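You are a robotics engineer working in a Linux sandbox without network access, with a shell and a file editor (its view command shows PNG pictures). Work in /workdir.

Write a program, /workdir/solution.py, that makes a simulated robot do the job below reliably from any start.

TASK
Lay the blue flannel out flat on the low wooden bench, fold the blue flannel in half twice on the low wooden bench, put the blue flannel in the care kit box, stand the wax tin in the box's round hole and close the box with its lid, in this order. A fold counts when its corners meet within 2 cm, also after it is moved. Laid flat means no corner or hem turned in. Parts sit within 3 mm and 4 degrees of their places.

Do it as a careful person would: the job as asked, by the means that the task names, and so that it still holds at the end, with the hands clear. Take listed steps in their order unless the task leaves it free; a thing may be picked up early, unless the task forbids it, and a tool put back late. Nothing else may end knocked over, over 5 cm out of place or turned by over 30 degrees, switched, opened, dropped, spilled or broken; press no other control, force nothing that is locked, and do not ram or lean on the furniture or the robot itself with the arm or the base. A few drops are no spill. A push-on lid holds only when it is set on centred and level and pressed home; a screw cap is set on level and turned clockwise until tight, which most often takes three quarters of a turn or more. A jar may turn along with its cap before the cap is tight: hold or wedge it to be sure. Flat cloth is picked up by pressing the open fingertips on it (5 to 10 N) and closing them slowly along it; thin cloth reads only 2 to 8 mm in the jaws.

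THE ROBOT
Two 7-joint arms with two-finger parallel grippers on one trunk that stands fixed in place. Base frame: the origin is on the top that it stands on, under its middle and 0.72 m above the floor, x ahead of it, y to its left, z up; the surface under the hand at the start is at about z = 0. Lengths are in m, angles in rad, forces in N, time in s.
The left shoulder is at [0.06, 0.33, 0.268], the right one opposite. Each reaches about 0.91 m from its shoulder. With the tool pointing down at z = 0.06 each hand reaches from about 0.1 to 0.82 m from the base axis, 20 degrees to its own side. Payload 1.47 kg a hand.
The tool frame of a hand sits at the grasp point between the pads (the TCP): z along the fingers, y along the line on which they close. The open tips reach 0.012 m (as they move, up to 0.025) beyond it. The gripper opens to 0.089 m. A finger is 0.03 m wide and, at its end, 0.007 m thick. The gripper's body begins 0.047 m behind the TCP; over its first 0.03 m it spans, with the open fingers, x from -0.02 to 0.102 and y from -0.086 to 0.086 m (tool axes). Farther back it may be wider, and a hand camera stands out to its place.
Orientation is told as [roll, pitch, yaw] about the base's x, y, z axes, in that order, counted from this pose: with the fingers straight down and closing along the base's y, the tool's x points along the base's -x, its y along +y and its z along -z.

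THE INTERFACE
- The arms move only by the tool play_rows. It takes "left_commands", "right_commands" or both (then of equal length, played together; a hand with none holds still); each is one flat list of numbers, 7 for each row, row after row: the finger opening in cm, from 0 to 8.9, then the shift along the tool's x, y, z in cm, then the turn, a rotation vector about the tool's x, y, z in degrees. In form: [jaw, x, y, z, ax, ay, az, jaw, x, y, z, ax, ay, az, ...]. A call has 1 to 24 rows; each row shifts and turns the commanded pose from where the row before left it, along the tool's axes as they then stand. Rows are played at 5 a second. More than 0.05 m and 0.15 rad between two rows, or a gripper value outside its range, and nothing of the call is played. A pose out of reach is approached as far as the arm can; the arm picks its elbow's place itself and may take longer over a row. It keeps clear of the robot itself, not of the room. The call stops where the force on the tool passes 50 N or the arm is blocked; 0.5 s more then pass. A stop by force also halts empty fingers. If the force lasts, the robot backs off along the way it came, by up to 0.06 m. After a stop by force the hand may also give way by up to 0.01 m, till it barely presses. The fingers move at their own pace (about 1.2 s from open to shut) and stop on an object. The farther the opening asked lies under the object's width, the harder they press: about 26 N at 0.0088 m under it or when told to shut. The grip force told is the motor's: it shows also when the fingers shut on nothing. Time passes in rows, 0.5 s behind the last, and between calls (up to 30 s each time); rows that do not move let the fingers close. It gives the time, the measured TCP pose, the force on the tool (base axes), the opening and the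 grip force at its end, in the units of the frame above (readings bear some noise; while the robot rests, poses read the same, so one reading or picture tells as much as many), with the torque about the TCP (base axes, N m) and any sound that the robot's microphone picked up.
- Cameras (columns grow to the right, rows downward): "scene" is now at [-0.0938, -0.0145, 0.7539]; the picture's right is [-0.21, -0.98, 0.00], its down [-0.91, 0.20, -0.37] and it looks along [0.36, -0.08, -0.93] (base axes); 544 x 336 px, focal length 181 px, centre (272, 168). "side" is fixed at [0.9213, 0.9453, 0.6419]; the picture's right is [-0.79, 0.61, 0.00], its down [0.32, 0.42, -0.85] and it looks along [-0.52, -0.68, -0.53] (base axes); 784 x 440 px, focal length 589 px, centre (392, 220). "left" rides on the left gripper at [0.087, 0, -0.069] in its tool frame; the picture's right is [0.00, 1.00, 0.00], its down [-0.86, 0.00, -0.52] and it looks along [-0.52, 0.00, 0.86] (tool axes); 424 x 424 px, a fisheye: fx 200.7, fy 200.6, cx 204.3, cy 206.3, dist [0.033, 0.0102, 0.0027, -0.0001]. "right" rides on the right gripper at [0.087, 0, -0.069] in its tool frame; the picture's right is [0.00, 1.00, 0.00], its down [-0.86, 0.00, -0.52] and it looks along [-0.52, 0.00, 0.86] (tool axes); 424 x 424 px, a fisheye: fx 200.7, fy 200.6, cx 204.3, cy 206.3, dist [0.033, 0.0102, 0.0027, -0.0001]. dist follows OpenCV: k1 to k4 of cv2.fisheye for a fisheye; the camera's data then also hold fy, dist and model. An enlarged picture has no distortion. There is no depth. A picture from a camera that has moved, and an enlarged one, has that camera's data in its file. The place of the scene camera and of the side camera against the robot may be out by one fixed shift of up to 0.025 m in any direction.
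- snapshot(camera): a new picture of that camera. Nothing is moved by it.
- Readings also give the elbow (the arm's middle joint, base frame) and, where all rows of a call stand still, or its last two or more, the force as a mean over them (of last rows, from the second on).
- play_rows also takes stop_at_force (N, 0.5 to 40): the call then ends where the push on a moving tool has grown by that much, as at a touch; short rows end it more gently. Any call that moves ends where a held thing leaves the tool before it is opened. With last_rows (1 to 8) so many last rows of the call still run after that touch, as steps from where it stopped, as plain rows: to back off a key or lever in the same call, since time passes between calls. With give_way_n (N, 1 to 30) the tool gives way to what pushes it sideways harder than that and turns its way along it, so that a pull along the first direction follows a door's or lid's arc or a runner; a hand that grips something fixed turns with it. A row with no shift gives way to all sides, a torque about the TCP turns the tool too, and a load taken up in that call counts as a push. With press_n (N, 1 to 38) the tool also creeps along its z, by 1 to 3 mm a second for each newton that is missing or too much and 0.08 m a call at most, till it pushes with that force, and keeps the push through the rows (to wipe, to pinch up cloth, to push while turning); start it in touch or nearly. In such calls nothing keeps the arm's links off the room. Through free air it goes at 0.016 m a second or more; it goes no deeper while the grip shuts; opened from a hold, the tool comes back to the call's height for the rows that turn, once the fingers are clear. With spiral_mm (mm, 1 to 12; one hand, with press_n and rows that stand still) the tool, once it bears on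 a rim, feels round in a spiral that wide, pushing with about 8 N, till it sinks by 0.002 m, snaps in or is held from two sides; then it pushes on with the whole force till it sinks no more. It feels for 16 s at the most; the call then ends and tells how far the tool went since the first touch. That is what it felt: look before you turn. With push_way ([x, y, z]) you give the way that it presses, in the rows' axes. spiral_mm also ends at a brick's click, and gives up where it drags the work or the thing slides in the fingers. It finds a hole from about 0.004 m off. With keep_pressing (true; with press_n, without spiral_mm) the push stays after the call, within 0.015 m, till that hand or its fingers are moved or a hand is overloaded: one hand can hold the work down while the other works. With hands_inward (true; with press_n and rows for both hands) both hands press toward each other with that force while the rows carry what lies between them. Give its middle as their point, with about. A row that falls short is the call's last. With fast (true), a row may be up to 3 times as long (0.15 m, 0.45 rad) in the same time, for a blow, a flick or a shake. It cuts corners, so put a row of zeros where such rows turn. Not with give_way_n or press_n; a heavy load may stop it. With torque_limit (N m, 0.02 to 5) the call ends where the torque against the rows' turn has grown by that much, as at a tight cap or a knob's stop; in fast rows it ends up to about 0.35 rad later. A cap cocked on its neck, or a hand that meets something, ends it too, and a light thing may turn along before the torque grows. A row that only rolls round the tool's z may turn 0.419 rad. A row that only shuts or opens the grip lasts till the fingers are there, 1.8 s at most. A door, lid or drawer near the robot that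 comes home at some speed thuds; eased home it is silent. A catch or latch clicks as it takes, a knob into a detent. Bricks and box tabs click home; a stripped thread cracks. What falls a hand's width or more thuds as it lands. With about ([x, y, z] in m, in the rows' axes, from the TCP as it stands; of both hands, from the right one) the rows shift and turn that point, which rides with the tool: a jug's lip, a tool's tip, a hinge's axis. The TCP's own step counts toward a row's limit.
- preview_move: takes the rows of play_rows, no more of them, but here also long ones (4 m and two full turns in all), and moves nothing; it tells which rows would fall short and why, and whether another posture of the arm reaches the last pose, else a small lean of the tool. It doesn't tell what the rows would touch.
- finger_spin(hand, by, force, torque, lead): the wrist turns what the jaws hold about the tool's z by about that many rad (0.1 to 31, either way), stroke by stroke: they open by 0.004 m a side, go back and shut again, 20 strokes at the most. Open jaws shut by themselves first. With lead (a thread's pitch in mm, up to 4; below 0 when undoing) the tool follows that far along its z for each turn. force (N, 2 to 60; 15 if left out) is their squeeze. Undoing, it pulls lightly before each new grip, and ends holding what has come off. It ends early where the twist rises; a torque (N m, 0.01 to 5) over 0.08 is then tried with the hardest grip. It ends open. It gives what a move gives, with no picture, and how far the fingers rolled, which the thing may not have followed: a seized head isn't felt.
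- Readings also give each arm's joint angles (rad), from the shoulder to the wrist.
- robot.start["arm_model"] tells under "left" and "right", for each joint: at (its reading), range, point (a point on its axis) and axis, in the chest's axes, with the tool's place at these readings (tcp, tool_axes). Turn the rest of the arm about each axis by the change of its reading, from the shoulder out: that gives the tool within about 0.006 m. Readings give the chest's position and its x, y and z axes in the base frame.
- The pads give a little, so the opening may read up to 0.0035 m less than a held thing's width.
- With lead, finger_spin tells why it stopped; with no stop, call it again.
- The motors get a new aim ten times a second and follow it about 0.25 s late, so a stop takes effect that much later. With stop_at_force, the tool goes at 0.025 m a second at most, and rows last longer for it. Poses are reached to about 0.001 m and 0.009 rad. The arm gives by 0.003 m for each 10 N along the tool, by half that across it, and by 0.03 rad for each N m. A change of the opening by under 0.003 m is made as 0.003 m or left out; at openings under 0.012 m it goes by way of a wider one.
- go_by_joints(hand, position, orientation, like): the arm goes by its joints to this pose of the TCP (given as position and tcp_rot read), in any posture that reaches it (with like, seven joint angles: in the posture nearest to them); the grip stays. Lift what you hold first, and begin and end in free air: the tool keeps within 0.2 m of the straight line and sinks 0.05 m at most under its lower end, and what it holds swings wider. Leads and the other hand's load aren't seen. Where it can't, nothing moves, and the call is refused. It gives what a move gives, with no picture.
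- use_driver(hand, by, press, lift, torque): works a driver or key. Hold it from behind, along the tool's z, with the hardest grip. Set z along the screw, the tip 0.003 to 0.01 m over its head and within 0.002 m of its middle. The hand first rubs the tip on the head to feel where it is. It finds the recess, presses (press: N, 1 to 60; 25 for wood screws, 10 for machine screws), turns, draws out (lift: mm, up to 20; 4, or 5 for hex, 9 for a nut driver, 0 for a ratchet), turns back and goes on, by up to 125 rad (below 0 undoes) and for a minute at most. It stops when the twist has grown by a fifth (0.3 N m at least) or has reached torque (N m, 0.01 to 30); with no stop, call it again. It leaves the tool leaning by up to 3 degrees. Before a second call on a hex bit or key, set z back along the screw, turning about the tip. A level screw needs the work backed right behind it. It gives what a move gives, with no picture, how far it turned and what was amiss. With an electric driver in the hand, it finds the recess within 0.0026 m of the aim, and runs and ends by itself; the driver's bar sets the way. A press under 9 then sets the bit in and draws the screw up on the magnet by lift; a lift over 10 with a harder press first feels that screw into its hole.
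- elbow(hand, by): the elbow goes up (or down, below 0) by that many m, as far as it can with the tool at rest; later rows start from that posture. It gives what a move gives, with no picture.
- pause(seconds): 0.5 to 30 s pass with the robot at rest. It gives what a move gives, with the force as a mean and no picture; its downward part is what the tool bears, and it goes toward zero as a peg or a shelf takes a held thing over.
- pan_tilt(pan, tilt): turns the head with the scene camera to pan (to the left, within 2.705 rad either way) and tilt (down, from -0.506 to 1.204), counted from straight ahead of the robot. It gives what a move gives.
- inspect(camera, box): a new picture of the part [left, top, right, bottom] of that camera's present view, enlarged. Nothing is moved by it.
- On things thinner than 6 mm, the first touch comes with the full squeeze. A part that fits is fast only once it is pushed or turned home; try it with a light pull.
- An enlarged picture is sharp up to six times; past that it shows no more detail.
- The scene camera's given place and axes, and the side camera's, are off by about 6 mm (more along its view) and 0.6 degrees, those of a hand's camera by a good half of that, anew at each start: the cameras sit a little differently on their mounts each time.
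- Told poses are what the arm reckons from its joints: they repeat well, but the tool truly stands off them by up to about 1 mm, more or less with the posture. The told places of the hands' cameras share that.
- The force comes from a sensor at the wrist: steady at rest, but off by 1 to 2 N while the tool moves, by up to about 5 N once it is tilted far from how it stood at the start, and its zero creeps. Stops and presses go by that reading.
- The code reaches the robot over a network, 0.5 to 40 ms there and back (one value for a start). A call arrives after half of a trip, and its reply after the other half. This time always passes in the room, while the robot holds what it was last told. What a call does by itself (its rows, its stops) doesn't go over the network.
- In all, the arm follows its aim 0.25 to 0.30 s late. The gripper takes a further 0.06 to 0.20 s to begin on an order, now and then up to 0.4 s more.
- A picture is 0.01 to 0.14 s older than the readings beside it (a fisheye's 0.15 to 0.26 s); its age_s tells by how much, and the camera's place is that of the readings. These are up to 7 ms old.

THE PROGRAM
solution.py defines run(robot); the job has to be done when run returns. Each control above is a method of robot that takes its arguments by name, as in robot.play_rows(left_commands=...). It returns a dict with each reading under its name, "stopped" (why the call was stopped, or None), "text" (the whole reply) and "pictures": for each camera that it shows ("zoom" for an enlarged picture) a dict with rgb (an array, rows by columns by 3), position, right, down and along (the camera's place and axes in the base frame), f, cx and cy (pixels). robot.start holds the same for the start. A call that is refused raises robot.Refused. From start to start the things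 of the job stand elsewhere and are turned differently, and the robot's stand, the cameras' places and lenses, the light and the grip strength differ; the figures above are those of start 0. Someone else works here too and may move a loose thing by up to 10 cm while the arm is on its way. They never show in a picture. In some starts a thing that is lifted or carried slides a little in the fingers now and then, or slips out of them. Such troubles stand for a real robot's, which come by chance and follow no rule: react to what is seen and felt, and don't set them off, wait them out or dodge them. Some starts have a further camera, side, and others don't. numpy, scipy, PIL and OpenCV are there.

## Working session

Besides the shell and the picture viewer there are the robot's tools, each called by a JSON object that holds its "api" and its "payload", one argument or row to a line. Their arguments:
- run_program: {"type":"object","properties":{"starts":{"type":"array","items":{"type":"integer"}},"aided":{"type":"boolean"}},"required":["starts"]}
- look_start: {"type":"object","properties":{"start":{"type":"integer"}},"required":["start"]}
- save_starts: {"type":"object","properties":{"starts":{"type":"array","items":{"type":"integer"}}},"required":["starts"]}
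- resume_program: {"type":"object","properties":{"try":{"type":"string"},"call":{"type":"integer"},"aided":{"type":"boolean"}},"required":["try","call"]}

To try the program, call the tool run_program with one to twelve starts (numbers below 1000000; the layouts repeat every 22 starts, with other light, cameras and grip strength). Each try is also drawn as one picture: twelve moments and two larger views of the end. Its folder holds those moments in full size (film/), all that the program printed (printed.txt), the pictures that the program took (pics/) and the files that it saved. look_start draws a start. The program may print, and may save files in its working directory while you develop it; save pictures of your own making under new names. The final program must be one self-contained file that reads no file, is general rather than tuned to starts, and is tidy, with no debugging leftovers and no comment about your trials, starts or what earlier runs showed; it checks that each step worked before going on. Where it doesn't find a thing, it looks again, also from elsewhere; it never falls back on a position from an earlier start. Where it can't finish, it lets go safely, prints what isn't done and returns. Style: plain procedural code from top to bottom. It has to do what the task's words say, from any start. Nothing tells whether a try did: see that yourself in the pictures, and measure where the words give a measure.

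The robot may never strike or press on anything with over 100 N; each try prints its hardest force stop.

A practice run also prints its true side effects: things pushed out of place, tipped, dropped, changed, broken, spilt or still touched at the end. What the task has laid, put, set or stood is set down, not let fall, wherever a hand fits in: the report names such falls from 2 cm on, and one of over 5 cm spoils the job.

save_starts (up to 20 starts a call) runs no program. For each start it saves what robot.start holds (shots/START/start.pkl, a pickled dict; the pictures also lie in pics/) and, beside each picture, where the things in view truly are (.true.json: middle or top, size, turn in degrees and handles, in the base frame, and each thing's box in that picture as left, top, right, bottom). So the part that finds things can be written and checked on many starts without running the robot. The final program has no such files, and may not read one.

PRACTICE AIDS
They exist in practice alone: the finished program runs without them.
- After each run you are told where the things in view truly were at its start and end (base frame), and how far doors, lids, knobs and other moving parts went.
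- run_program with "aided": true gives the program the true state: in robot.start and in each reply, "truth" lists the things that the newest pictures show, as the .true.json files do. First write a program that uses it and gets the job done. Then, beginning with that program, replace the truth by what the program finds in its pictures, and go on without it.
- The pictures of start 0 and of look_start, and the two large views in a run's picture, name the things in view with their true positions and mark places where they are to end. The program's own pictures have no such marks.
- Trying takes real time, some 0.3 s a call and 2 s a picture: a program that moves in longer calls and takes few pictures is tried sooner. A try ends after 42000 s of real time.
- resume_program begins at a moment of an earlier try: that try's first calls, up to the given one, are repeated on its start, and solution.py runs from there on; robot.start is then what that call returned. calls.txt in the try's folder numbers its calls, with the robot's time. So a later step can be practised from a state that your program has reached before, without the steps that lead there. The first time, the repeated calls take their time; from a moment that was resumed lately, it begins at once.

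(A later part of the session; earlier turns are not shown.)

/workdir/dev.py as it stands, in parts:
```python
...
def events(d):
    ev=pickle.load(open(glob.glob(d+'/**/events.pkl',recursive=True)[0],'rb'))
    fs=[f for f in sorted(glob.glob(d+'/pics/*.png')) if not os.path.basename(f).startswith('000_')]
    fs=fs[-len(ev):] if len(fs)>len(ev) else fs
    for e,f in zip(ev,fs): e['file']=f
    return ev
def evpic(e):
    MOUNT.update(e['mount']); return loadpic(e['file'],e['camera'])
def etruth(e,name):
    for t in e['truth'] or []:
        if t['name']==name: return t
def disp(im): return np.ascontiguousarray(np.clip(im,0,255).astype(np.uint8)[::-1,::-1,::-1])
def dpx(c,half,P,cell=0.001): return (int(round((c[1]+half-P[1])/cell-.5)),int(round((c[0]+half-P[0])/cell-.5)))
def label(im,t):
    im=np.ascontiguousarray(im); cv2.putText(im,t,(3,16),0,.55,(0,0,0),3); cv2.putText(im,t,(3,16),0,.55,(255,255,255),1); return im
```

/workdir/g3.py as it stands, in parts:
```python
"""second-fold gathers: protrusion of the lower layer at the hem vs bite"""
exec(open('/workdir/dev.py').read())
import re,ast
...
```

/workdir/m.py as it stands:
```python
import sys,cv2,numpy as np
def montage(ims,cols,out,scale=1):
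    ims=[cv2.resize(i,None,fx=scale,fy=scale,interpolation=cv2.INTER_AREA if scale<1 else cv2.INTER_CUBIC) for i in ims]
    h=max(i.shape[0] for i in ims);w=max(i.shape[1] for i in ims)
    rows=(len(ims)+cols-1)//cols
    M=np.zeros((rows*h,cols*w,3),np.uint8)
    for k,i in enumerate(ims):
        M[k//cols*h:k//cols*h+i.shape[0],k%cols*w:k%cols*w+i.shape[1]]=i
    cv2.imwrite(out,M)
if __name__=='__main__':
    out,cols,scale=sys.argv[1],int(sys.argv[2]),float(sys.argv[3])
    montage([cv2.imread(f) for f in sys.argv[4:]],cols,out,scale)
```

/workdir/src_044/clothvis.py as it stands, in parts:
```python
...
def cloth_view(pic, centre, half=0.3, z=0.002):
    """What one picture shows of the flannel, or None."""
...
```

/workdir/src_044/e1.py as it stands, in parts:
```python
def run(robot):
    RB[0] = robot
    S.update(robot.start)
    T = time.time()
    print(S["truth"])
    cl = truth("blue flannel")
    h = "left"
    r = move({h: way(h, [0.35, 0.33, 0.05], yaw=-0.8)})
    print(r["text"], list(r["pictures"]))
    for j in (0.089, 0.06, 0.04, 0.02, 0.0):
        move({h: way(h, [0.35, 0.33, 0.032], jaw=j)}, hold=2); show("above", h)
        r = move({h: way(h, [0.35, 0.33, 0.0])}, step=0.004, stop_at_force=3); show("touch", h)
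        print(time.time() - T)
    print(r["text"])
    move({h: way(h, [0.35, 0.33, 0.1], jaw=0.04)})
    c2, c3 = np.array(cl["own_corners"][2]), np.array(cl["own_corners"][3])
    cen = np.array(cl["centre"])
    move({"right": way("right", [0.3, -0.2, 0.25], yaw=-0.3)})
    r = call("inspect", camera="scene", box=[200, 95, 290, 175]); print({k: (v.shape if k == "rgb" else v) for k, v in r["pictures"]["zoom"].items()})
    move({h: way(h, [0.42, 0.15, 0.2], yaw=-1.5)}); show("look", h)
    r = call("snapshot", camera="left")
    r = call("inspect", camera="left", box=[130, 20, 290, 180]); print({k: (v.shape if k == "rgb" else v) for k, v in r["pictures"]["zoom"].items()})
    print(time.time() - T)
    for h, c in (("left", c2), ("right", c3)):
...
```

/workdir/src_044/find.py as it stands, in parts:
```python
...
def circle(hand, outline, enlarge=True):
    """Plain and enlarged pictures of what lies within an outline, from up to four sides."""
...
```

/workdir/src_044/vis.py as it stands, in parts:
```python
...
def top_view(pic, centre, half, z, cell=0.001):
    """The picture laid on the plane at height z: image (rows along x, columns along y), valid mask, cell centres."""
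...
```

View /tmp/a.png

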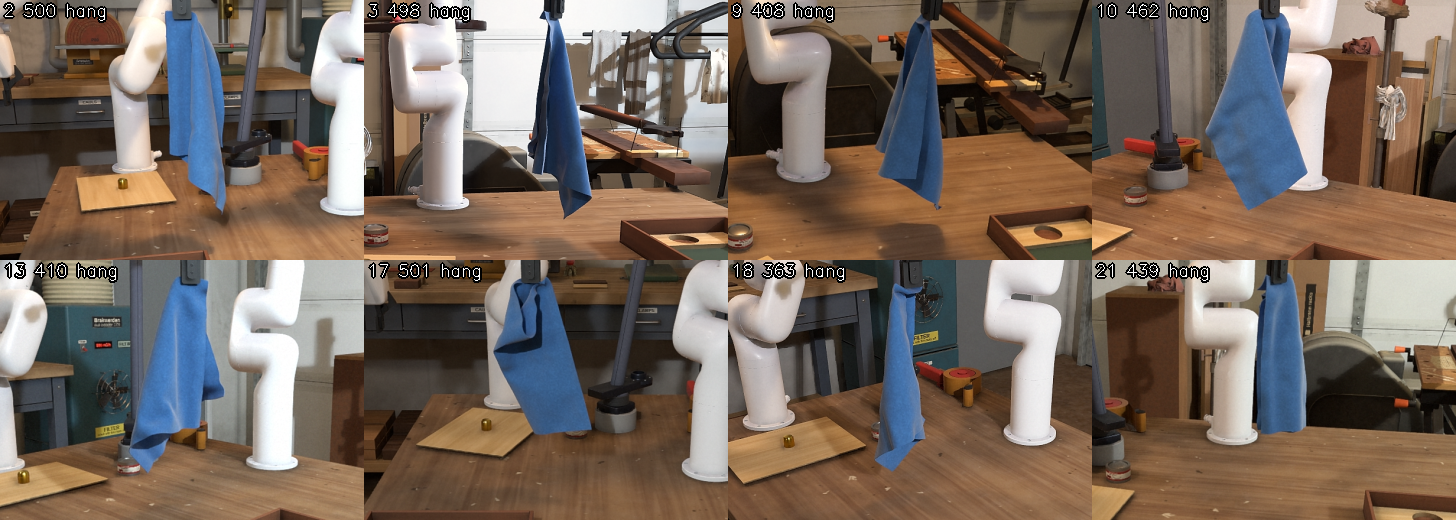

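```bash
cd /workdir && cat > topv.py <<'E'
"""topv.py cols size NNN_S:t ... : top view of the first flannel picture at or after t with true corners"""
exec(open('/workdir/dev.py').read())
ims=[]; S=int(sys.argv[2])
for spec in sys.argv[3:]:
    d,*ts=spec.split(':'); d='runs/'+d.replace('_','_start'); ev=events(d)
    for t in ts:
        e=next(e for e in ev if e['clock']>=float(t)-.6 and e['tag']=='zoom'); p=evpic(e); oc=np.array(etruth(e,'blue flannel')['own_corners'])
        v=cloth_view(p,oc[:,:2].mean(0),0.35); c=(v['outline'].min(0)+v['outline'].max(0))/2 if v else oc[:,:2].mean(0); h=max(0.1,np.ptp(v['outline'],axis=0).max()/2+.015) if v else .23
        im=disp(top_view(p,c,h,0.002,2*h/S)[0]); im=(255*(im/255.)**0.8).astype(np.uint8)
        for k in range(4): q=dpx(c,h,oc[k],2*h/S); cv2.circle(im,q,2,(0,0,255),-1); cv2.putText(im,'%d z%.0f'%(k,1000*oc[k,2]),(q[0]+4,q[1]),0,.4,(0,255,255),1)
        ims.append(label(im,'%s %.0f'%(d[14:],e['clock'])))
n=int(sys.argv[1]); rows=[np.hstack(ims[k:k+n]) for k in range(0,len(ims),n)]; W=max(r.shape[1] for r in rows)
cv2.imwrite('/tmp/a.png',np.vstack([np.pad(r,((0,0),(0,W-r.shape[1]),(0,0))) for r in rows])); print(len(ims))
E
python3 topv.py 4 370 044_2:514:549 044_3:511:551 044_9:422:513 044_10:476:546 044_13:423:495 044_18:375:432
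```

```text
12
```

View /tmp/a.png

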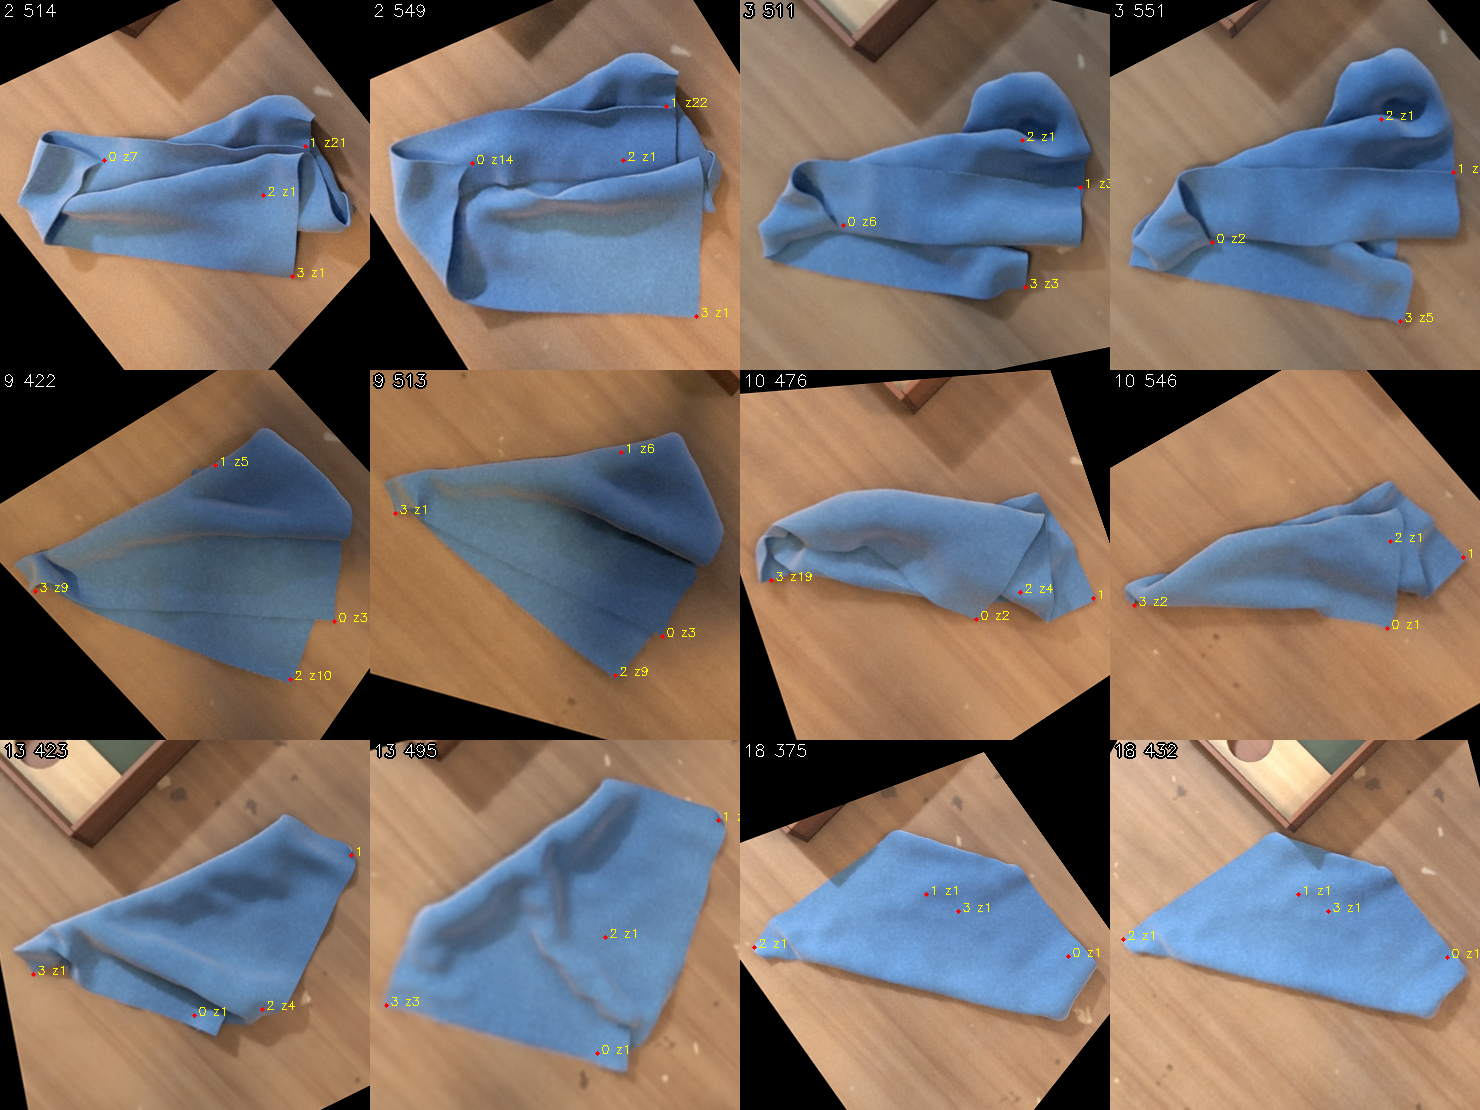

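```bash
cd /workdir && ls && wc -l src/*.py && cat build.py && cat st.sh
```

```text
build.py
bz.py
cfeat.py
cfit.py
corners028.pkl
cornerset.py
cornv.py
cpair.py
cs.py
curl.py
cview.py
cz.py
dev.py
dog.py
ed.py
f2err.py
flatf.py
folderr.py
foldf.py
g1.py
g2.py
g3.py
geo.py
gripv.py
heapv.py
inhand.py
j.py
lab.sh
lay.py
lidh.py
m.py
mkresume.py
mock.py
ov.py
pairf.py
phase.py
pics
raw.py
runs
second.py
seq.py
shear.py
shots
sides.py
solution.py
src
src_027
src_028
src_029
src_032
src_033
src_037
src_038
src_039
src_040
src_043
src_044
st.sh
start0
strokez.py
t_fold.py
teasev.py
ten.py
tinf.py
tinh.py
tinv.py
tipd.py
tipe.py
tipf.py
tipg.py
tools_ov.py
tops.py
topv.py
v
zoomg.py
    90 src/base.py
   595 src/clothact.py
   197 src/clothvis.py
   118 src/devlog.py
    45 src/e1.py
    30 src/e2.py
   108 src/e3.py
    20 src/e4.py
   155 src/e5.py
    92 src/e6.py
    25 src/e7.py
    85 src/e8.py
   134 src/find.py
    24 src/head.py
    28 src/l1.py
    44 src/l2.py
    34 src/l3.py
    86 src/l4.py
    73 src/l5.py
   310 src/motion.py
   149 src/plan.py
   213 src/rigid.py
   178 src/rigidact.py
    10 src/state.py
   125 src/vis.py
  2968 total
import sys,pickle,ast
main=sys.argv[1]; starts=[int(a) for a in sys.argv[2:]]
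import os
parts=['head','devlog','vis','clothvis','motion','rigid','plan','find','clothact','rigidact']+(['state'] if main[0]=='l' else [])+[main]
s='\n'.join(open(f'/workdir/src/{p}.py').read() for p in parts)
s=s.replace('XORDER',str([pickle.load(open(f'/workdir/shots/{i}/start.pkl','rb'))['left_position'] for i in starts]))
s=s.replace('XVAR',os.environ.get('VAR','{}'))
ast.parse(s); open('/workdir/solution.py','w').write(s)
#!/bin/bash
# usage: st.sh NNN [width]
for d in $(ls -d runs/$1_start* | sort -t t -k3 -n); do echo "== ${d#*_}"; sed -n '/STAT/,$p' $d/log.txt | grep -v '^ *$' | grep -v STAT | sed 's/sNone/s-/; s/!! the flannel would not lie as it should/LIMIT/; s/drag0 / /g; s/pair//g' | cut -c1-${2:-230}; done
```

```bash
cd /workdir && cat src/clothact.py
```

```text
# ---------------------------------------------------------------- gripping the flannel

def come_down(grips):
    """From above onto the flannel, ready to stop at anything hard."""
    must(move({hand: changed(grip, z=0.05) for hand, grip in grips.items()}, jaw_step=0.02))
    if move(grips, step=0.01, stop_at_force=12):
        must(move(grips, step=0.005, stop_at_force=12))


def squeeze(tracks, press):
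    """Presses the open fingertips on the cloth and shuts them along it."""
    if play({hand: track[:1] * 2 + track for hand, track in tracks.items()}, press_n=press):
        play({hand: [changed(measured(hand), jaw=min(p[6], width(hand))) for p in track] for hand, track in tracks.items()}, press_n=press)
    for _ in range(2):
        if min(ROBOT[hand + "_grasp_force"] for hand in tracks) < 15:
            call("pause", seconds=0.6)
    note_bite(tracks)


def with_opening(p, jaw):
    """The pose with another opening and the fingertips as high as before: wide open, the fingers reach less far."""
    return np.r_[p[:3] + tool_axes(p)[:, 2] * np.interp(jaw, (0.04, 0.06, 0.075, OPEN), (0, 0.004, 0.008, 0.013)), p[3:6], jaw]


def levelled(grips, press):
    """Presses the open fingertips on the cloth; returns the grips rolled so that both fingers of each hand bear alike."""
    free = {hand: np.array(ROBOT[hand + "_torque"]) for hand in grips}
    for _ in range(2):
        play({hand: [with_opening(grip, grip[6])] * 4 for hand, grip in grips.items()}, press_n=press)
        twist = {hand: (ROBOT[hand + "_torque"] - free[hand])[:2] @ heading(grip[3]) for hand, grip in grips.items()}
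        log("twist", twist)
        grips = {hand: tipped(grip, -left_of(heading(grip[3])), 0.04 * twist[hand]) for hand, grip in grips.items()}
    return grips


def gather(grips, press=7):
    """Pushes the flannel up into a ridge between the fingertips."""
    come_down({hand: with_opening(grip, grip[6]) for hand, grip in grips.items()})
    rows = round(max(grip[6] for grip in grips.values()) / 0.01)
    squeeze({hand: [with_opening(grip, jaw) for jaw in (*np.linspace(grip[6], 0.013, rows), 0)] for hand, grip in levelled(grips, 7).items()}, press)


def skim(grip, press):
    """Gathers the top layer with a light touch; tells whether the left hand got that alone."""
    come_down({"left": grip})
    play({"left": [grip] * 5}, press_n=press)
    STAT.append("skim p%.1f g%.0f z%.1f" % (press, 1000 * grip[6], 1000 * measured("left")[2]))
    squeeze({"left": [changed(measured("left"), jaw=jaw) for jaw in (*np.arange(grip[6], 0.0125, -0.006), 0)]}, press)
    return 0.0012 < width("left") < 0.00305


def scoop(hand, grip, inward):
    """One finger pushes the edge of the layers up against the other, which holds them down and gives way a little, so that
    the top layer doesn't bunch."""
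    jaws = np.r_[np.arange(grip[6], 0.0125, -0.005), 0, 0]
    shares = np.minimum((grip[6] - jaws) / (grip[6] - 0.007), 1)
    come_down({hand: grip})
    squeeze({hand: [changed(grip, xy=grip[:2] + inward * share * ((grip[6] - 0.007) / 2 + V["draw"]), jaw=jaw) for jaw, share in zip(jaws, shares)]}, 8)


def let_go(hands, opening=0.04, press=3):
    """Opens the fingers while they press, which flattens what they held, and draws the hands up."""
    jaws = [0, 0, 0, *np.linspace(0.0133, opening, round(opening / 0.013))]
    play({hand: [with_opening(measured(hand), jaw) for jaw in jaws] for hand in hands}, press_n=press)
    up = {hand: [changed(measured(hand), z=0.035, jaw=opening), leaned(hand, changed(measured(hand), z=0.1, jaw=opening, toward=(0, 0)))] for hand in hands}
    if move(up, step=[0.015, 0.04]):
        must(move(up, step=[0.015, 0.04]))


def free_hands():
    """Sets down whatever the hands hold, opens them and raises them, away from the other arm's shoulder."""
    for hand in sorted(HANDS, key=lambda hand: np.linalg.norm(measured(hand)[:2] - SHOULDER[other(hand)])):
        if holds(hand) and not holds(other(hand)):
            move({hand: changed(measured(hand), z=0.007)}, step=0.02, stop_at_force=5)
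        if JAW[hand] == 0:
            move({hand: changed(measured(hand), jaw=width(hand) + 0.025)}, rest=2)
        p = measured(hand)
        out = p[:2] - SHOULDER[other(hand)]
        if p[2] < 0.09 or np.linalg.norm(out) < 0.22:
            clear = changed(p, xy=p[:2] + unit(out) * max(0.26 - np.linalg.norm(out), 0), z=max(p[2], 0.12), toward=(0, 0))
            move({hand: leaned(hand, clear)}, step=0.02, stop_at_force=20)


# ---------------------------------------------------------------- laying the flannel flat
# A corner has its point, its two hems, and a side: which of them leads to the corner that the other hand takes.

def carried(p, pivot, to, turn):
    """A pose after the flannel has been turned about the pivot and brought with it to another place."""
    return np.r_[to + spun(p[:2] - pivot, turn), p[2], p[3] + turn, spun(p[4:6], turn), p[6]]


def carried_corner(corner, to):
    """A gripped corner as it lies when the hand has gone on to another pose."""
    grip, turn = corner["grip"], to[3] - corner["grip"][3]
    return dict(corner, grip=to, point=to[:2] + spun(corner["point"] - grip[:2], turn), hems=spun(corner["hems"], turn))


def with_grip(corner, misses):
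    """The corner with a grip across a hem, short of the tip, the outer finger just off the cloth and the inner one clear of
    folds. After a miss it is the other hem, after more the bite is wider."""
    side, wider = corner["side"], 0.01 * min(misses // 2, 2)
    side ^= int(corner["runs"][1 - side] < min(40, corner["runs"][side])) ^ misses % 2
    hem = corner["hems"][side]
    return dict(corner, grip=pose(corner["point"] + V["along"] * hem + (0.015 + wider / 2) * left_of(hem) * (1 - 2 * side), 0.007, angle_of(hem), 0.04 + wider))


def dragged(hand, corner, anchor):
    """The hand's pose when it has dragged a gripped corner away from the anchor."""
    end = drag_end(hand, anchor, corner["grip"][:2])
    return pose(end, 0.02, corner["grip"][3] + wrap(angle_of(anchor - end) - angle_of(corner["hems"].sum(0))), 0)


def spread_plan(corners, first, held):
    """The paths of both hands till the flannel lies at the work place, or None. The first hand brings its corner to held
    before the other takes its own."""
    trailing = 1 - 2 * corners["right"]["side"]
    centre, along = work_place(trailing)
    back = trailing * left_of(along)
    line = centre - back * (SIDE / 2 - 0.012)
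    taken = {**corners, first: carried_corner(corners[first], held)}
    across = unit(taken["left"]["grip"][:2] - taken["right"]["grip"][:2])
    half, paths = (SIDE - sum((corner["grip"][:2] - corner["point"]) @ corner["hems"][corner["side"]] for corner in taken.values())) / 2, {}
    for hand, sign in zip(HANDS, (1, -1)):
        grip, hem = taken[hand]["grip"], taken[hand]["hems"][taken[hand]["side"]]
        yaw = grip[3] + wrap(angle_of(-sign * across) - angle_of(hem)) + wrap(angle_of(along) - angle_of(across))
        taking = [corners[hand]["grip"], held, held] if hand == first else [changed(grip, z=ABSENT), changed(grip, z=0.1), grip]
        paths[hand] = taking + [changed(grip, xy=grip[:2] - 0.008 * sign * across, z=0.12, jaw=0),
                                pose(line + 0.36 * back + (half - 0.024) * sign * along, 0.275, yaw, 0), pose(line + half * sign * along, 0.01, yaw, 0)]
    paths = best_turns(paths)
    return paths and {"paths": paths, "centre": centre, "along": along, "back": back, "line": line, "half": half}


def tease(corners):
    """Presses shut fingertips on the very tips of corners and draws them out of the heap, clear of its pleats."""
    paths = {}
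    for hand, corner in corners.items():
        out, straighter = -unit(corner["hems"].sum(0)), int(np.argmax(corner["runs"]))
        way = spun(-corner["hems"][straighter], 0.8 - 1.6 * straighter)
        choices = [free_stretch(hand, corner["point"] - 0.005 * out, spun(way, turn), V["tease"] - 0.02 * abs(turn), -5, 0.015) for turn in (0, 0.4, -0.4, 0.8, -0.8, 1.2, -1.2)]
        paths[hand] = max(choices, key=lambda path: np.linalg.norm(path[2] - path[1]) if path else -1)
        STAT.append("tease %s%s(%d,%d):%.0f" % (hand[0], corner_name(corner["point"]), *corner["runs"], 1000 * np.linalg.norm(paths[hand][2] - paths[hand][1]) if paths[hand] else -1))
    if len(paths) > 1 and all(paths.values()):
        before, after = (np.linalg.norm((paths["left"][k] - paths["right"][k])[:2]) for k in (1, 2))
        share = np.clip((0.272 - before) / max(after - before, 0.001), 0.4, 1)
        STAT.append("share%.2f" % share)
        paths = {hand: [*path[:2], path[1] + share * (path[2] - path[1])] for hand, path in paths.items()}
    if not stroke(paths, 5) and len(paths) > 1:
        STAT.append("singly")
        for hand, path in paths.items():
            stroke({hand: path}, 5)


def take_corner(hand, corner, misses):
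    """Tells whether the fingers got a sound bite. They don't shut on more than one layer: that would tangle the flannel."""
    grip = corner["grip"]
    travel({hand: changed(grip, z=0.1)})
    come_down({hand: grip})
    play({hand: [grip] * 4}, press_n=7)
    STAT.append("(%d,%d)z%.1f" % (*corner["runs"], 1000 * measured(hand)[2]))
    if measured(hand)[2] > V["thick"] + 0.0005 * misses:
        must(move({hand: leaned(hand, changed(grip, z=0.1, toward=(0, 0)))}))
        tease({hand: corner})
        return False
    squeeze({hand: list(np.linspace(changed(grip, z=measured(hand)[2]), changed(grip, z=measured(hand)[2], jaw=0), 5))}, 7)
    if 0.0017 < width(hand) < 0.012:
        return True
    let_go([hand], grip[6])
    return False


def first_corner(view, misses):
    """Chooses two neighbouring corners. Returns the hand that takes the surer one, the corners, the plan, and whether the
    second has to be looked for again once the first has been pulled."""
    found, outline = corners_around("left", view["outline"])
    lid_gaps = point_gaps(outline, footprint("lid"))
    under_lid = lid_gaps.min() < 0.012
    for doubt, a, b in neighbours(found, outline)[:8]:
        for corners in sorted(({"left": a, "right": b}, {"left": b, "right": a}), key=lambda c: -pair_room(c["left"]["point"], c["right"]["point"])):
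            corners = {hand: with_grip(corner, misses) for hand, corner in corners.items()}
            room = {hand: min(finger_room(corner["grip"]) - 0.002, reach_room(hand, corner["point"], 0.04) + 0.02) for hand, corner in corners.items()}
            first = min(HANDS, key=lambda hand: corners[hand]["doubt"] + 100 * (room[hand] < 0) + 3.5 * (hand == "right")
                        + 8 * (under_lid and np.linalg.norm(corners[hand]["point"] - outline[lid_gaps.argmin()]) < 0.12))
            if room[first] < 0 or corners[first]["doubt"] > 4.5:
                continue
            grip, away = corners[first]["grip"], corners[first]["grip"][:2] - corners[other(first)]["grip"][:2]
            if not under_lid and room[other(first)] > 0 and doubt < 6.5 and pair_room(corners["left"]["point"], corners["right"]["point"]) > -0.06:
                for pull in np.maximum(np.array([0.14, 0.18, 0.21, 0.24]) - np.linalg.norm(away), 0):
                    held = changed(grip, xy=grip[:2] + unit(away) * pull, z=0.012, jaw=0)
                    plan = finger_room(held) > 0 and spread_plan(corners, first, held)
                    if plan:
                        note_pair(corners, first, held)
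                        return first, corners, plan, pull > 0.045
            tail = lid_gaps.argmin() if under_lid else np.linalg.norm(outline - grip[:2], axis=1).argmax()
            held = dragged(first, corners[first], outline[tail])
            moved = carried_corner(corners[first], held)
            hem = unit(moved["hems"].sum(0) + moved["hems"][moved["side"]])
            corners[other(first)] = with_grip({"point": moved["point"] + 0.28 * hem, "hems": np.array([-hem, -hem]), "runs": (0, 0), "side": 1 - moved["side"]}, 0)
            plan = spread_plan(corners, first, held)
            log("pair", doubt, first, corners, held, bool(plan))
            if plan:
                note_pair(corners, first, held)
                return first, corners, plan, True
    raise Trouble("no corner can be taken")


def second_corner(first, corner, near, misses):
    """Looks with the free hand for the neighbour of the corner that the first hand holds."""
    hand, choices = other(first), []
    for found, side in product(corners_around(hand, rectangle(near, 0, (0.21, 0.21)))[0], (0, 1)):
        chord = corner["point"] - found["point"]
        misfit = max(np.linalg.norm(chord) - 0.305, 0) * 200 + max(0.23 - np.linalg.norm(chord), 0) * 20 + 2.5 * (1 - found["hems"][side] @ unit(chord))
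        choices.append((found["doubt"] + misfit + 10 * min(np.linalg.norm(found["point"] - near), 0.1) + (side == corner["side"]), dict(found, side=side)))
    for (doubt, found), more in product(sorted(choices, key=lambda choice: choice[0]), (0, 1)):
        if doubt < 8 and np.linalg.norm(corner["point"] - found["point"]) > 0.12:
            corners = {first: dict(corner, side=1 - found["side"]), hand: with_grip(found, misses + more)}
            plan = finger_room(corners[hand]["grip"]) > 0.002 and reach_room(hand, found["point"], 0.04) > -0.02 and spread_plan(corners, first, corner["grip"])
            log("second", doubt, corners[hand], bool(plan))
            if plan:
                note_pair(corners, first, corner["grip"])
                return corners, plan
    raise Trouble("no second corner can be taken")


def trail(hand, end):
    """Lays what hangs from one hand out in a line, from above the anchor to the end."""
    must(move({hand: [leaned(hand, changed(end, xy=hanging_anchor(hand), z=0.3)), end]}, step=0.035))
    AT["flannel"] = (hanging_anchor(hand) + end[:2]) / 2


def hanging_anchor(hand):
    return work_place(-1)[0] + np.array([0.04, -0.17] if hand == "left" else [0.0, 0.19])


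def pull_taut(plan):
    """Moves the raised hands apart till the hem between them pulls; returns half their distance."""
    tops, along = {hand: path[4] for hand, path in plan["paths"].items()}, plan["along"]
    middle, pulls = (tops["left"][:2] + tops["right"][:2]) / 2, []
    for half in plan["half"] + np.array([-0.029, -0.02, -0.013, -0.008, -0.004, -0.001, 0.002, 0.0045, 0.007]):
        must(move({hand: leaned(hand, changed(tops[hand], xy=middle + sign * along * half)) for hand, sign in zip(HANDS, (1, -1))}))
        pulls.append((np.array(ROBOT["right_wrist_force"]) - ROBOT["left_wrist_force"])[:2] @ along / 2)
        if pulls[-1] > min(pulls[0], 0.3) + 0.6:
            break
    log("span", 2 * half, np.round(pulls, 2))
    STAT.append("span%.0f" % (2000 * (half - plan["half"])))
    return half - 0.002 * (pulls[-1] > 2)


def lay_out(plan):
    """Lifts the flannel by the two corners held and lays it down, its lower hem grazing the bench so that it trails."""
    paths, along, back = plan["paths"], plan["along"], plan["back"]
< truncated lines 252-342 >
...se
    travel({hand: leaned(hand, changed(path[0], z=0.08)) for hand, path in paths.items()})
    come_down({hand: path[0] for hand, path in paths.items()})
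    must(move({hand: path[1] for hand, path in paths.items()}, step=0.008))
    rows = max(7, int(np.linalg.norm([path[2] - path[1] for path in paths.values()], axis=1).max() / 0.007))
    play({hand: [path[1]] * 3 + list(np.linspace(path[1], path[2], rows)) for hand, path in paths.items()}, press_n=press)
    must(move({hand: [changed(measured(hand), z=0.04), leaned(hand, changed(measured(hand), z=0.1, jaw=0.04))] for hand in paths}))
    return True


def free_stretch(hand, start, way, length, lead=0, height=0.007):
    """Where a stroke comes down to a height, lead millimetres along its way, and the ends of as much of it as there is
    room for; or None."""
    stops = [leaned(hand, pose(start + 0.001 * k * way, 0.005, angle_of(way) + np.pi / 2, 0)) for k in range(min(lead, 0), round(1000 * length) + 1)]
    stops = stops[:np.cumprod([finger_room(p) > 0.002 and reach_room(hand, p[:2], 0.06) > 0 for p in stops]).sum()]
    return stops and [changed(stops[:max(lead, 0) + 1][-1], z=height), stops[:max(-lead, 0) + 1][-1], stops[-1]]


def smooth(view, done):
    """Strokes the two corners of a hem outward; done holds the ways that the stroked hems faced. First comes the hem that
    the hands held, which stands up in a ridge and is pushed over inward before it is drawn out, then the shortest hem,
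    then the opposite one."""
    corners, kind = corners_of(view), len(done) % 3
    lengths, outward = side_lengths(corners), np.array([-left_of(unit(side)) for side in np.roll(corners, -1, 0) - corners])
    for k in np.argsort(lengths if kind == 1 else outward @ (done[-1] if kind else -AT.get("hem", outward[0]))):
        ends, paths = max(corners[[[k, (k + 1) % 4], [(k + 1) % 4, k]]], key=lambda ends: pair_room(*ends)), {}
        for hand, (end, far) in zip(HANDS, (ends, ends[::-1])):
            diagonal, apart = unit(end - corners.mean(0)), unit(end - far)
            if kind:
                paths[hand] = free_stretch(hand, end - 0.012 * diagonal, unit(diagonal + 0.75 * apart), 0.028 + 0.6 * (SIDE - lengths[k]), -30)
            else:
                paths[hand] = free_stretch(hand, end - 0.016 * apart - 0.001 * (V["lead"] + 3) * outward[k], unit(outward[k] + 0.2 * apart),
                                           0.001 * V["lead"] + 0.012 + SIDE - min(lengths[k - 1], lengths[k - 3]), V["lead"], 0.017)
        if stroke(paths, 4):
            STAT.append("hem%d %.0f " % (kind, 1000 * lengths[k]) + "/".join("%s%s:%.0f" % (h[0], corner_name(e), 1000 * np.linalg.norm(paths[h][2][:2] - paths[h][1][:2])) for h, e in zip(HANDS, ends)))
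            return done.append(outward[k])
    raise Trouble("no hem can be stroked")


def skew(view):
    """By how much the diagonal from the first corner is longer than the other."""
    corners = corners_of(view)
    return np.linalg.norm(corners[0] - corners[2]) - np.linalg.norm(corners[1] - corners[3])


def diagonal_turn(view):
    """The direction of the diagonal from the first corner as a doubled angle, so that the other diagonal has the opposite one."""
    corners = corners_of(view)
    return heading(2 * angle_of(corners[0] - corners[2]))


def square_up(view, excess):
    """Stretches the diagonal that is too short: cloth gives on the bias, and the corners of a skewed square don't meet in a fold."""
    corners, k, pull = corners_of(view), int(excess > 0), abs(excess) / 3.1 + 0.0035
    for inset in (0.045, 0.065, 0.085):
        for ends in sorted(corners[[[k, k + 2], [k + 2, k]]], key=lambda ends: -pair_room(*ends)):
            ways = [unit(end - corners.mean(0)) for end in ends]
            if stroke({hand: free_stretch(hand, end - inset * way, way, pull) for hand, end, way in zip(HANDS, ends, ways)}, 5):
                STAT.append("diag %s%s in%.0f pull%.1f" % (corner_name(ends[0]), corner_name(ends[1]), 1000 * inset, 1000 * pull))
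                return
    raise Trouble("the flannel can't be pulled square")


# ---------------------------------------------------------------- folding the flannel

def tipped(p, way, angle):
    """The pose with the wrist tipped along way about the fingertips."""
    return pose_of(p[:3], Rot.from_rotvec(np.r_[left_of(way) * angle, 0]).as_matrix() @ tool_axes(p), p[3], p[6])


def leave_crease(hands, way, ahead, rise, opening):
    """Opens the fingers backward and draws the hands away forward, so that the crease lies down."""
    paths = {}
    for hand in hands:
        p = changed(measured(hand), jaw=0.016)
        closing = tool_axes(p)[:, 1]
        p[:3] -= 0.004 * closing * np.sign(closing[:2] @ way)
        away = changed(p, xy=p[:2] + ahead * way, z=p[2] + rise, jaw=opening)
        paths[hand] = [p, away, leaned(hand, changed(away, z=0.1, toward=(0, 0)))]
    must(move({hand: path[0] for hand, path in paths.items()}, rest=2))
    must(move({hand: path[1:] for hand, path in paths.items()}, step=[0.008, 0.03]))


def fold(grips, take, thick, tip, bias, outlook, creases):
    """Takes the flannel on the line of the fold, lifts it till both halves hang, and lays them down together with the
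    hands tipped forward. The lower half goes round the outside of the bend and needs more length, so the grips lie a bias
    toward the upper. creases: the ways that the creases face which the flannel has already."""
    opening = grips["left"][6]
    hang = (SIDE - opening) / 2
    landing = ((hang + 0.08, hang + 0.029, 0), (hang - 0.01, hang - 0.015, 0.3 * tip), (0.025, 0.019 + thick, tip), (0, 0.008 + thick, tip))
    middle, way, turn = landing_place(grips, landing, outlook)
    grips = {hand: changed(grip, xy=grip[:2] - bias * spun(way, -turn)) for hand, grip in grips.items()}
    pivot, crease, paths = (grips["left"][:2] + grips["right"][:2]) / 2, middle + crease_ahead(grips) * way, {}
    share = next((share for share in (1, 0.8, 0.6, 0.4, 0.2) if all(
        within_reach(hand, tipped(carried(grip, pivot, crease + 0.035 * way, turn), way, share * landing[-1][2])) for hand, grip in grips.items())), 0)
    STAT.append("way%.0f turn%.0f tip%.2f" % (np.degrees(angle_of(way)), np.degrees(turn), share * landing[-1][2]))
    for hand, grip in grips.items():
        down = [tipped(changed(carried(grip, pivot, crease - behind * way, turn), z=z, jaw=0), way, share * tip) for behind, z, tip in landing]
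        top = changed(grip, z=down[0][2], jaw=0)
        path = np.array([top, carried(top, pivot, (pivot + crease - landing[0][0] * way) / 2, turn / 2)] + down)
        paths[hand] = np.vstack([grip, path])
    paths = best_turns(paths)
    if paths is None:
        raise Trouble("the hands have no room to fold")
    log("fold paths", paths, way_gap(paths["left"], paths["right"]))
    travel({hand: changed(path[0], z=0.1) for hand, path in paths.items()})
    take({hand: path[0] for hand, path in paths.items()})
    for hand, path in paths.items():
        inward = unit(pivot - path[0, :2])
        path[:, :2] += spun(inward * ((measured(hand) - path[0])[:2] @ inward + V["slack"]), path[:, 3] - path[0, 3])
    spy("fold pinched", np.r_[pivot, 0.02], 0.17)
    AT["flannel"], AT["creases"] = middle, [spun(known, turn) for known in creases] + [way]
    must(move({hand: path[1:4] for hand, path in paths.items()}, step=0.025, rest=2))
    note_bite(paths)
    spy("fold top", np.mean([path[3][:3] for path in paths.values()], 0) - [0, 0, 0.08], 0.2)
    must(move({hand: path[4:] for hand, path in paths.items()}, step=0.02))
    spy("fold landed", np.r_[middle, 0.01], 0.18)
    leave_crease(HANDS, way, opening / 2 + 0.013, 0.006, 0.036)


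def take_single(grips):
    gather(grips)
    note_gather(grips)
    if not all(0.0015 < width(hand) < 0.006 and measured(hand)[2] < 0.0032 for hand in HANDS):
        let_go(HANDS, grips["left"][6], 7)
        raise Trouble("the fingers got a poor bite")


def take_double(grips, hem_hand):
    """Gathers both layers; a bite that is too thin holds only one, and one that is too thick is wedged and won't hold."""
    inward = unit(grips[other(hem_hand)][:2] - grips[hem_hand][:2])
    for deeper, press, least in ((0.007, 11, 0.0031), (0.007, 14, 0.0031), (0.002, 14, 0.0026)):
        tried = {**grips, hem_hand: changed(grips[hem_hand], xy=grips[hem_hand][:2] + deeper * inward)}
        STAT.append("\n   in%.0f p%.0f" % (1000 * deeper + 3, press))
        gather(tried, press)
        note_gather(tried, hem_hand)
        if least < width(hem_hand) < 0.0075 and width(other(hem_hand)) > 0.0018:
            return
        let_go(HANDS, 0.045, 7)
    raise Trouble("the fingers got a poor bite")


def fold_first(view):
    """What a side lacks in length is curled up at the hem that the hands held, so its true middle lies toward that hem."""
    corners = corners_of(view)
    sides = (np.roll(corners, -1, 0) - corners) / side_lengths(corners)[:, None]
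    curled = np.clip(SIDE + 0.0015 - side_lengths(corners), 0, 0.01) * (sides @ AT.get("hem", np.zeros(2)))
    mids = (corners + np.roll(corners, -1, 0) + curled[:, None] * sides) / 2
    k = max(range(4), key=lambda k: pair_room(mids[k], mids[k - 2]))
    along, grips = unit(mids[k] - mids[k - 2]), {}
    for hand, mid, sign in zip(HANDS, (mids[k], mids[k - 2]), (1, -1)):
        choices = [pose(mid - sign * inset * along, 0.007, angle_of(along), 0.045) for inset in (0.012, 0.02, 0.028, 0.036)]
        grips[hand] = max(choices, key=lambda grip: min(finger_room(grip), 0.006))
    fold(grips, take_single, 0.0015, 0.35, V["bias1"],
         lambda middle, way, turn: before_second(middle, way) - 0.06 * (spun(way, -turn) @ AT.get("hem", np.zeros(2)) > 0.5), [])


def edge_toward(view, out, shift=0):
    """The middle of the side of the folded flannel that faces about this way, on its very edge, and the side's normal."""
    corners = corners_of(view)
    sides = np.roll(corners, -1, 0) - corners
    k = cross(out, sides / side_lengths(corners)[:, None]).argmax()
    mid, out = corners[k] + sides[k] / 2 + shift, -left_of(unit(sides[k]))
    d = view["outline"] - mid
    near = (np.abs(cross(out, d)) < 0.02) & (np.abs(d @ out) < 0.04)
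    return mid + out * np.median(d[near] @ out), out


def fold_second(view):
    crease, hem = (edge_toward(view, sign * AT["creases"][0])[0] for sign in (1, -1))
    middle, across = (crease + hem) / 2, unit(hem - crease)
    hem_hand = "left" if second_room(middle, across) > second_room(middle, -across) else "right"
    STAT.append("hem %s" % hem_hand[0])
    grips = {hem_hand: pose(hem - 0.003 * across, 0.008, angle_of(-across), 0.045),
             other(hem_hand): pose(crease + 0.017 * across, 0.012, angle_of(across), 0.045, -0.25 * across)}
    fold(grips, lambda grips: take_double(grips, hem_hand), 0.0034, V["tip"], V["bias2"], lambda middle, way, turn: before_box(middle, way), AT["creases"][:1])


def into_box(view):
    """Takes the folded flannel by its last crease and draws it low over the box's near wall onto the felt."""
    crease, out = edge_toward(view, AT["creases"][1])
    aside = -np.sign(left_of(out) @ AT["creases"][0]) * 0.015
    point, (felt, forward) = crease + aside * left_of(out), way_into_box()
    grip = pose(point - 0.011 * out, 0.01, angle_of(out) + np.pi / 2, 0.042, 0.07 * out)
    held = changed(grip, xy=point - (0.02 + V["draw"]) * out, z=0.04, jaw=0, toward=(0, 0))
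    yaw = grip[3] + wrap(angle_of(forward) - angle_of(out))
    over = [leaned("left", pose(felt + aside * left_of(forward) + ahead * forward, z, yaw, 0))
            for ahead, z in ((-0.17, 0.035), (-0.135, 0.07), (-0.07, 0.07), (0.01, 0.05), (0.055, 0.016))]
    path = best_turn("left", [grip, held] + over)
    travel({"left": changed(path[0], z=0.1)})
    scoop("left", path[0], -out)
    must(move({"left": path[1]}, step=0.015, rest=2))
    note_bite(["left"])
    spy("scoop lifted", np.r_[point - 0.04 * out, 0.02], 0.12)
    if not holds("left"):
        raise Trouble("the fingers caught nothing")
    AT["flannel"], AT["creases"] = felt, [spun(way, yaw - grip[3]) for way in AT["creases"]]
    must(move({"left": path[2:]}, step=0.02))
    note_bite(["left"])
    spy("box landed", np.r_[felt, 0.03], 0.16)
    leave_crease(["left"], forward, 0.02, 0.025, 0.026)


def lies_in_box(view):
    return inside(rectangle(way_into_box()[0], AT["box"][2], (0.2, 0.2)), view["outline"]) > -0.003


def pack_flannel():
    """Looks at the flannel and does the next thing that it needs, till it lies in the box, folded twice."""
    folds, expected, failures, spreads, misses, teased, stroked, pulls, grain, upset = -1, -1, 0, 0, 0, 0, [], 0, np.zeros(2), False
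    while ROBOT["clock"] < V["limit"] + 30 * expected:
        try:
            if upset:
                free_hands()
                find_things(sweep(0))
            view, upset = see_flannel((0.39, 0.39, 0.33, 0.26)[expected + 1]), False
            shown = folds_shown(view, len(stroked) > 2)
            cloth_stat(shown, view)
            if expected >= V["stop"]: return view
            if shown is None or shown > expected or (shown == 0 and len(stroked) < V["strokes"]) or (shown == folds and failures > 3):
                shown = -1
            failures *= shown == folds
            folds, expected = shown, shown + 1
            grain = grain * bool(stroked) + skew(view) * diagonal_turn(view) * (pulls == 0)
            excess = skew(view) + 0.003 * np.sign(grain @ diagonal_turn(view))
            if folds == 0 and abs(excess) > 0.003 + 0.001 * pulls and pulls < 3:
                pulls, expected = pulls + 1, 0
                square_up(view, excess)
            elif folds == 0:
                spreads = 1
                fold_first(view)
            elif folds == 1:
                spreads, stroked, pulls = 2, [], 0
                fold_second(view)
            elif folds == 2:
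                expected = 2
                locate("box")
                if lies_in_box(view):
                    return
                into_box(view)
            elif view["area"] > (0.95 if stroked else 0.8) * SIDE**2 and squarely(view) and len(stroked) < 6 and failures < 2:
                smooth(view, stroked)
            elif spreads > (1 if view["area"] < 0.62 * SIDE**2 else 4) or misses > 4 or point_gaps(view["outline"], footprint("box")).min() < -0.02:
                spreads, misses, teased, stroked, pulls = 0, 0, 0, [], 0
                STAT.append("shake")
                shake_out(view)
            else:
                spreads, stroked, pulls = spreads + 1, [], 0
                outcome, failures = spread(view, misses, teased), 0
                spreads, misses, teased = (spreads, 0, 0) if outcome == "spread" else (spreads - 1, misses + (outcome == "missed"), teased + 1)
        except Trouble as trouble:
            note_trouble(trouble)
            failures, upset = failures + 1, True
    raise Trouble("the flannel would not lie as it should")
```

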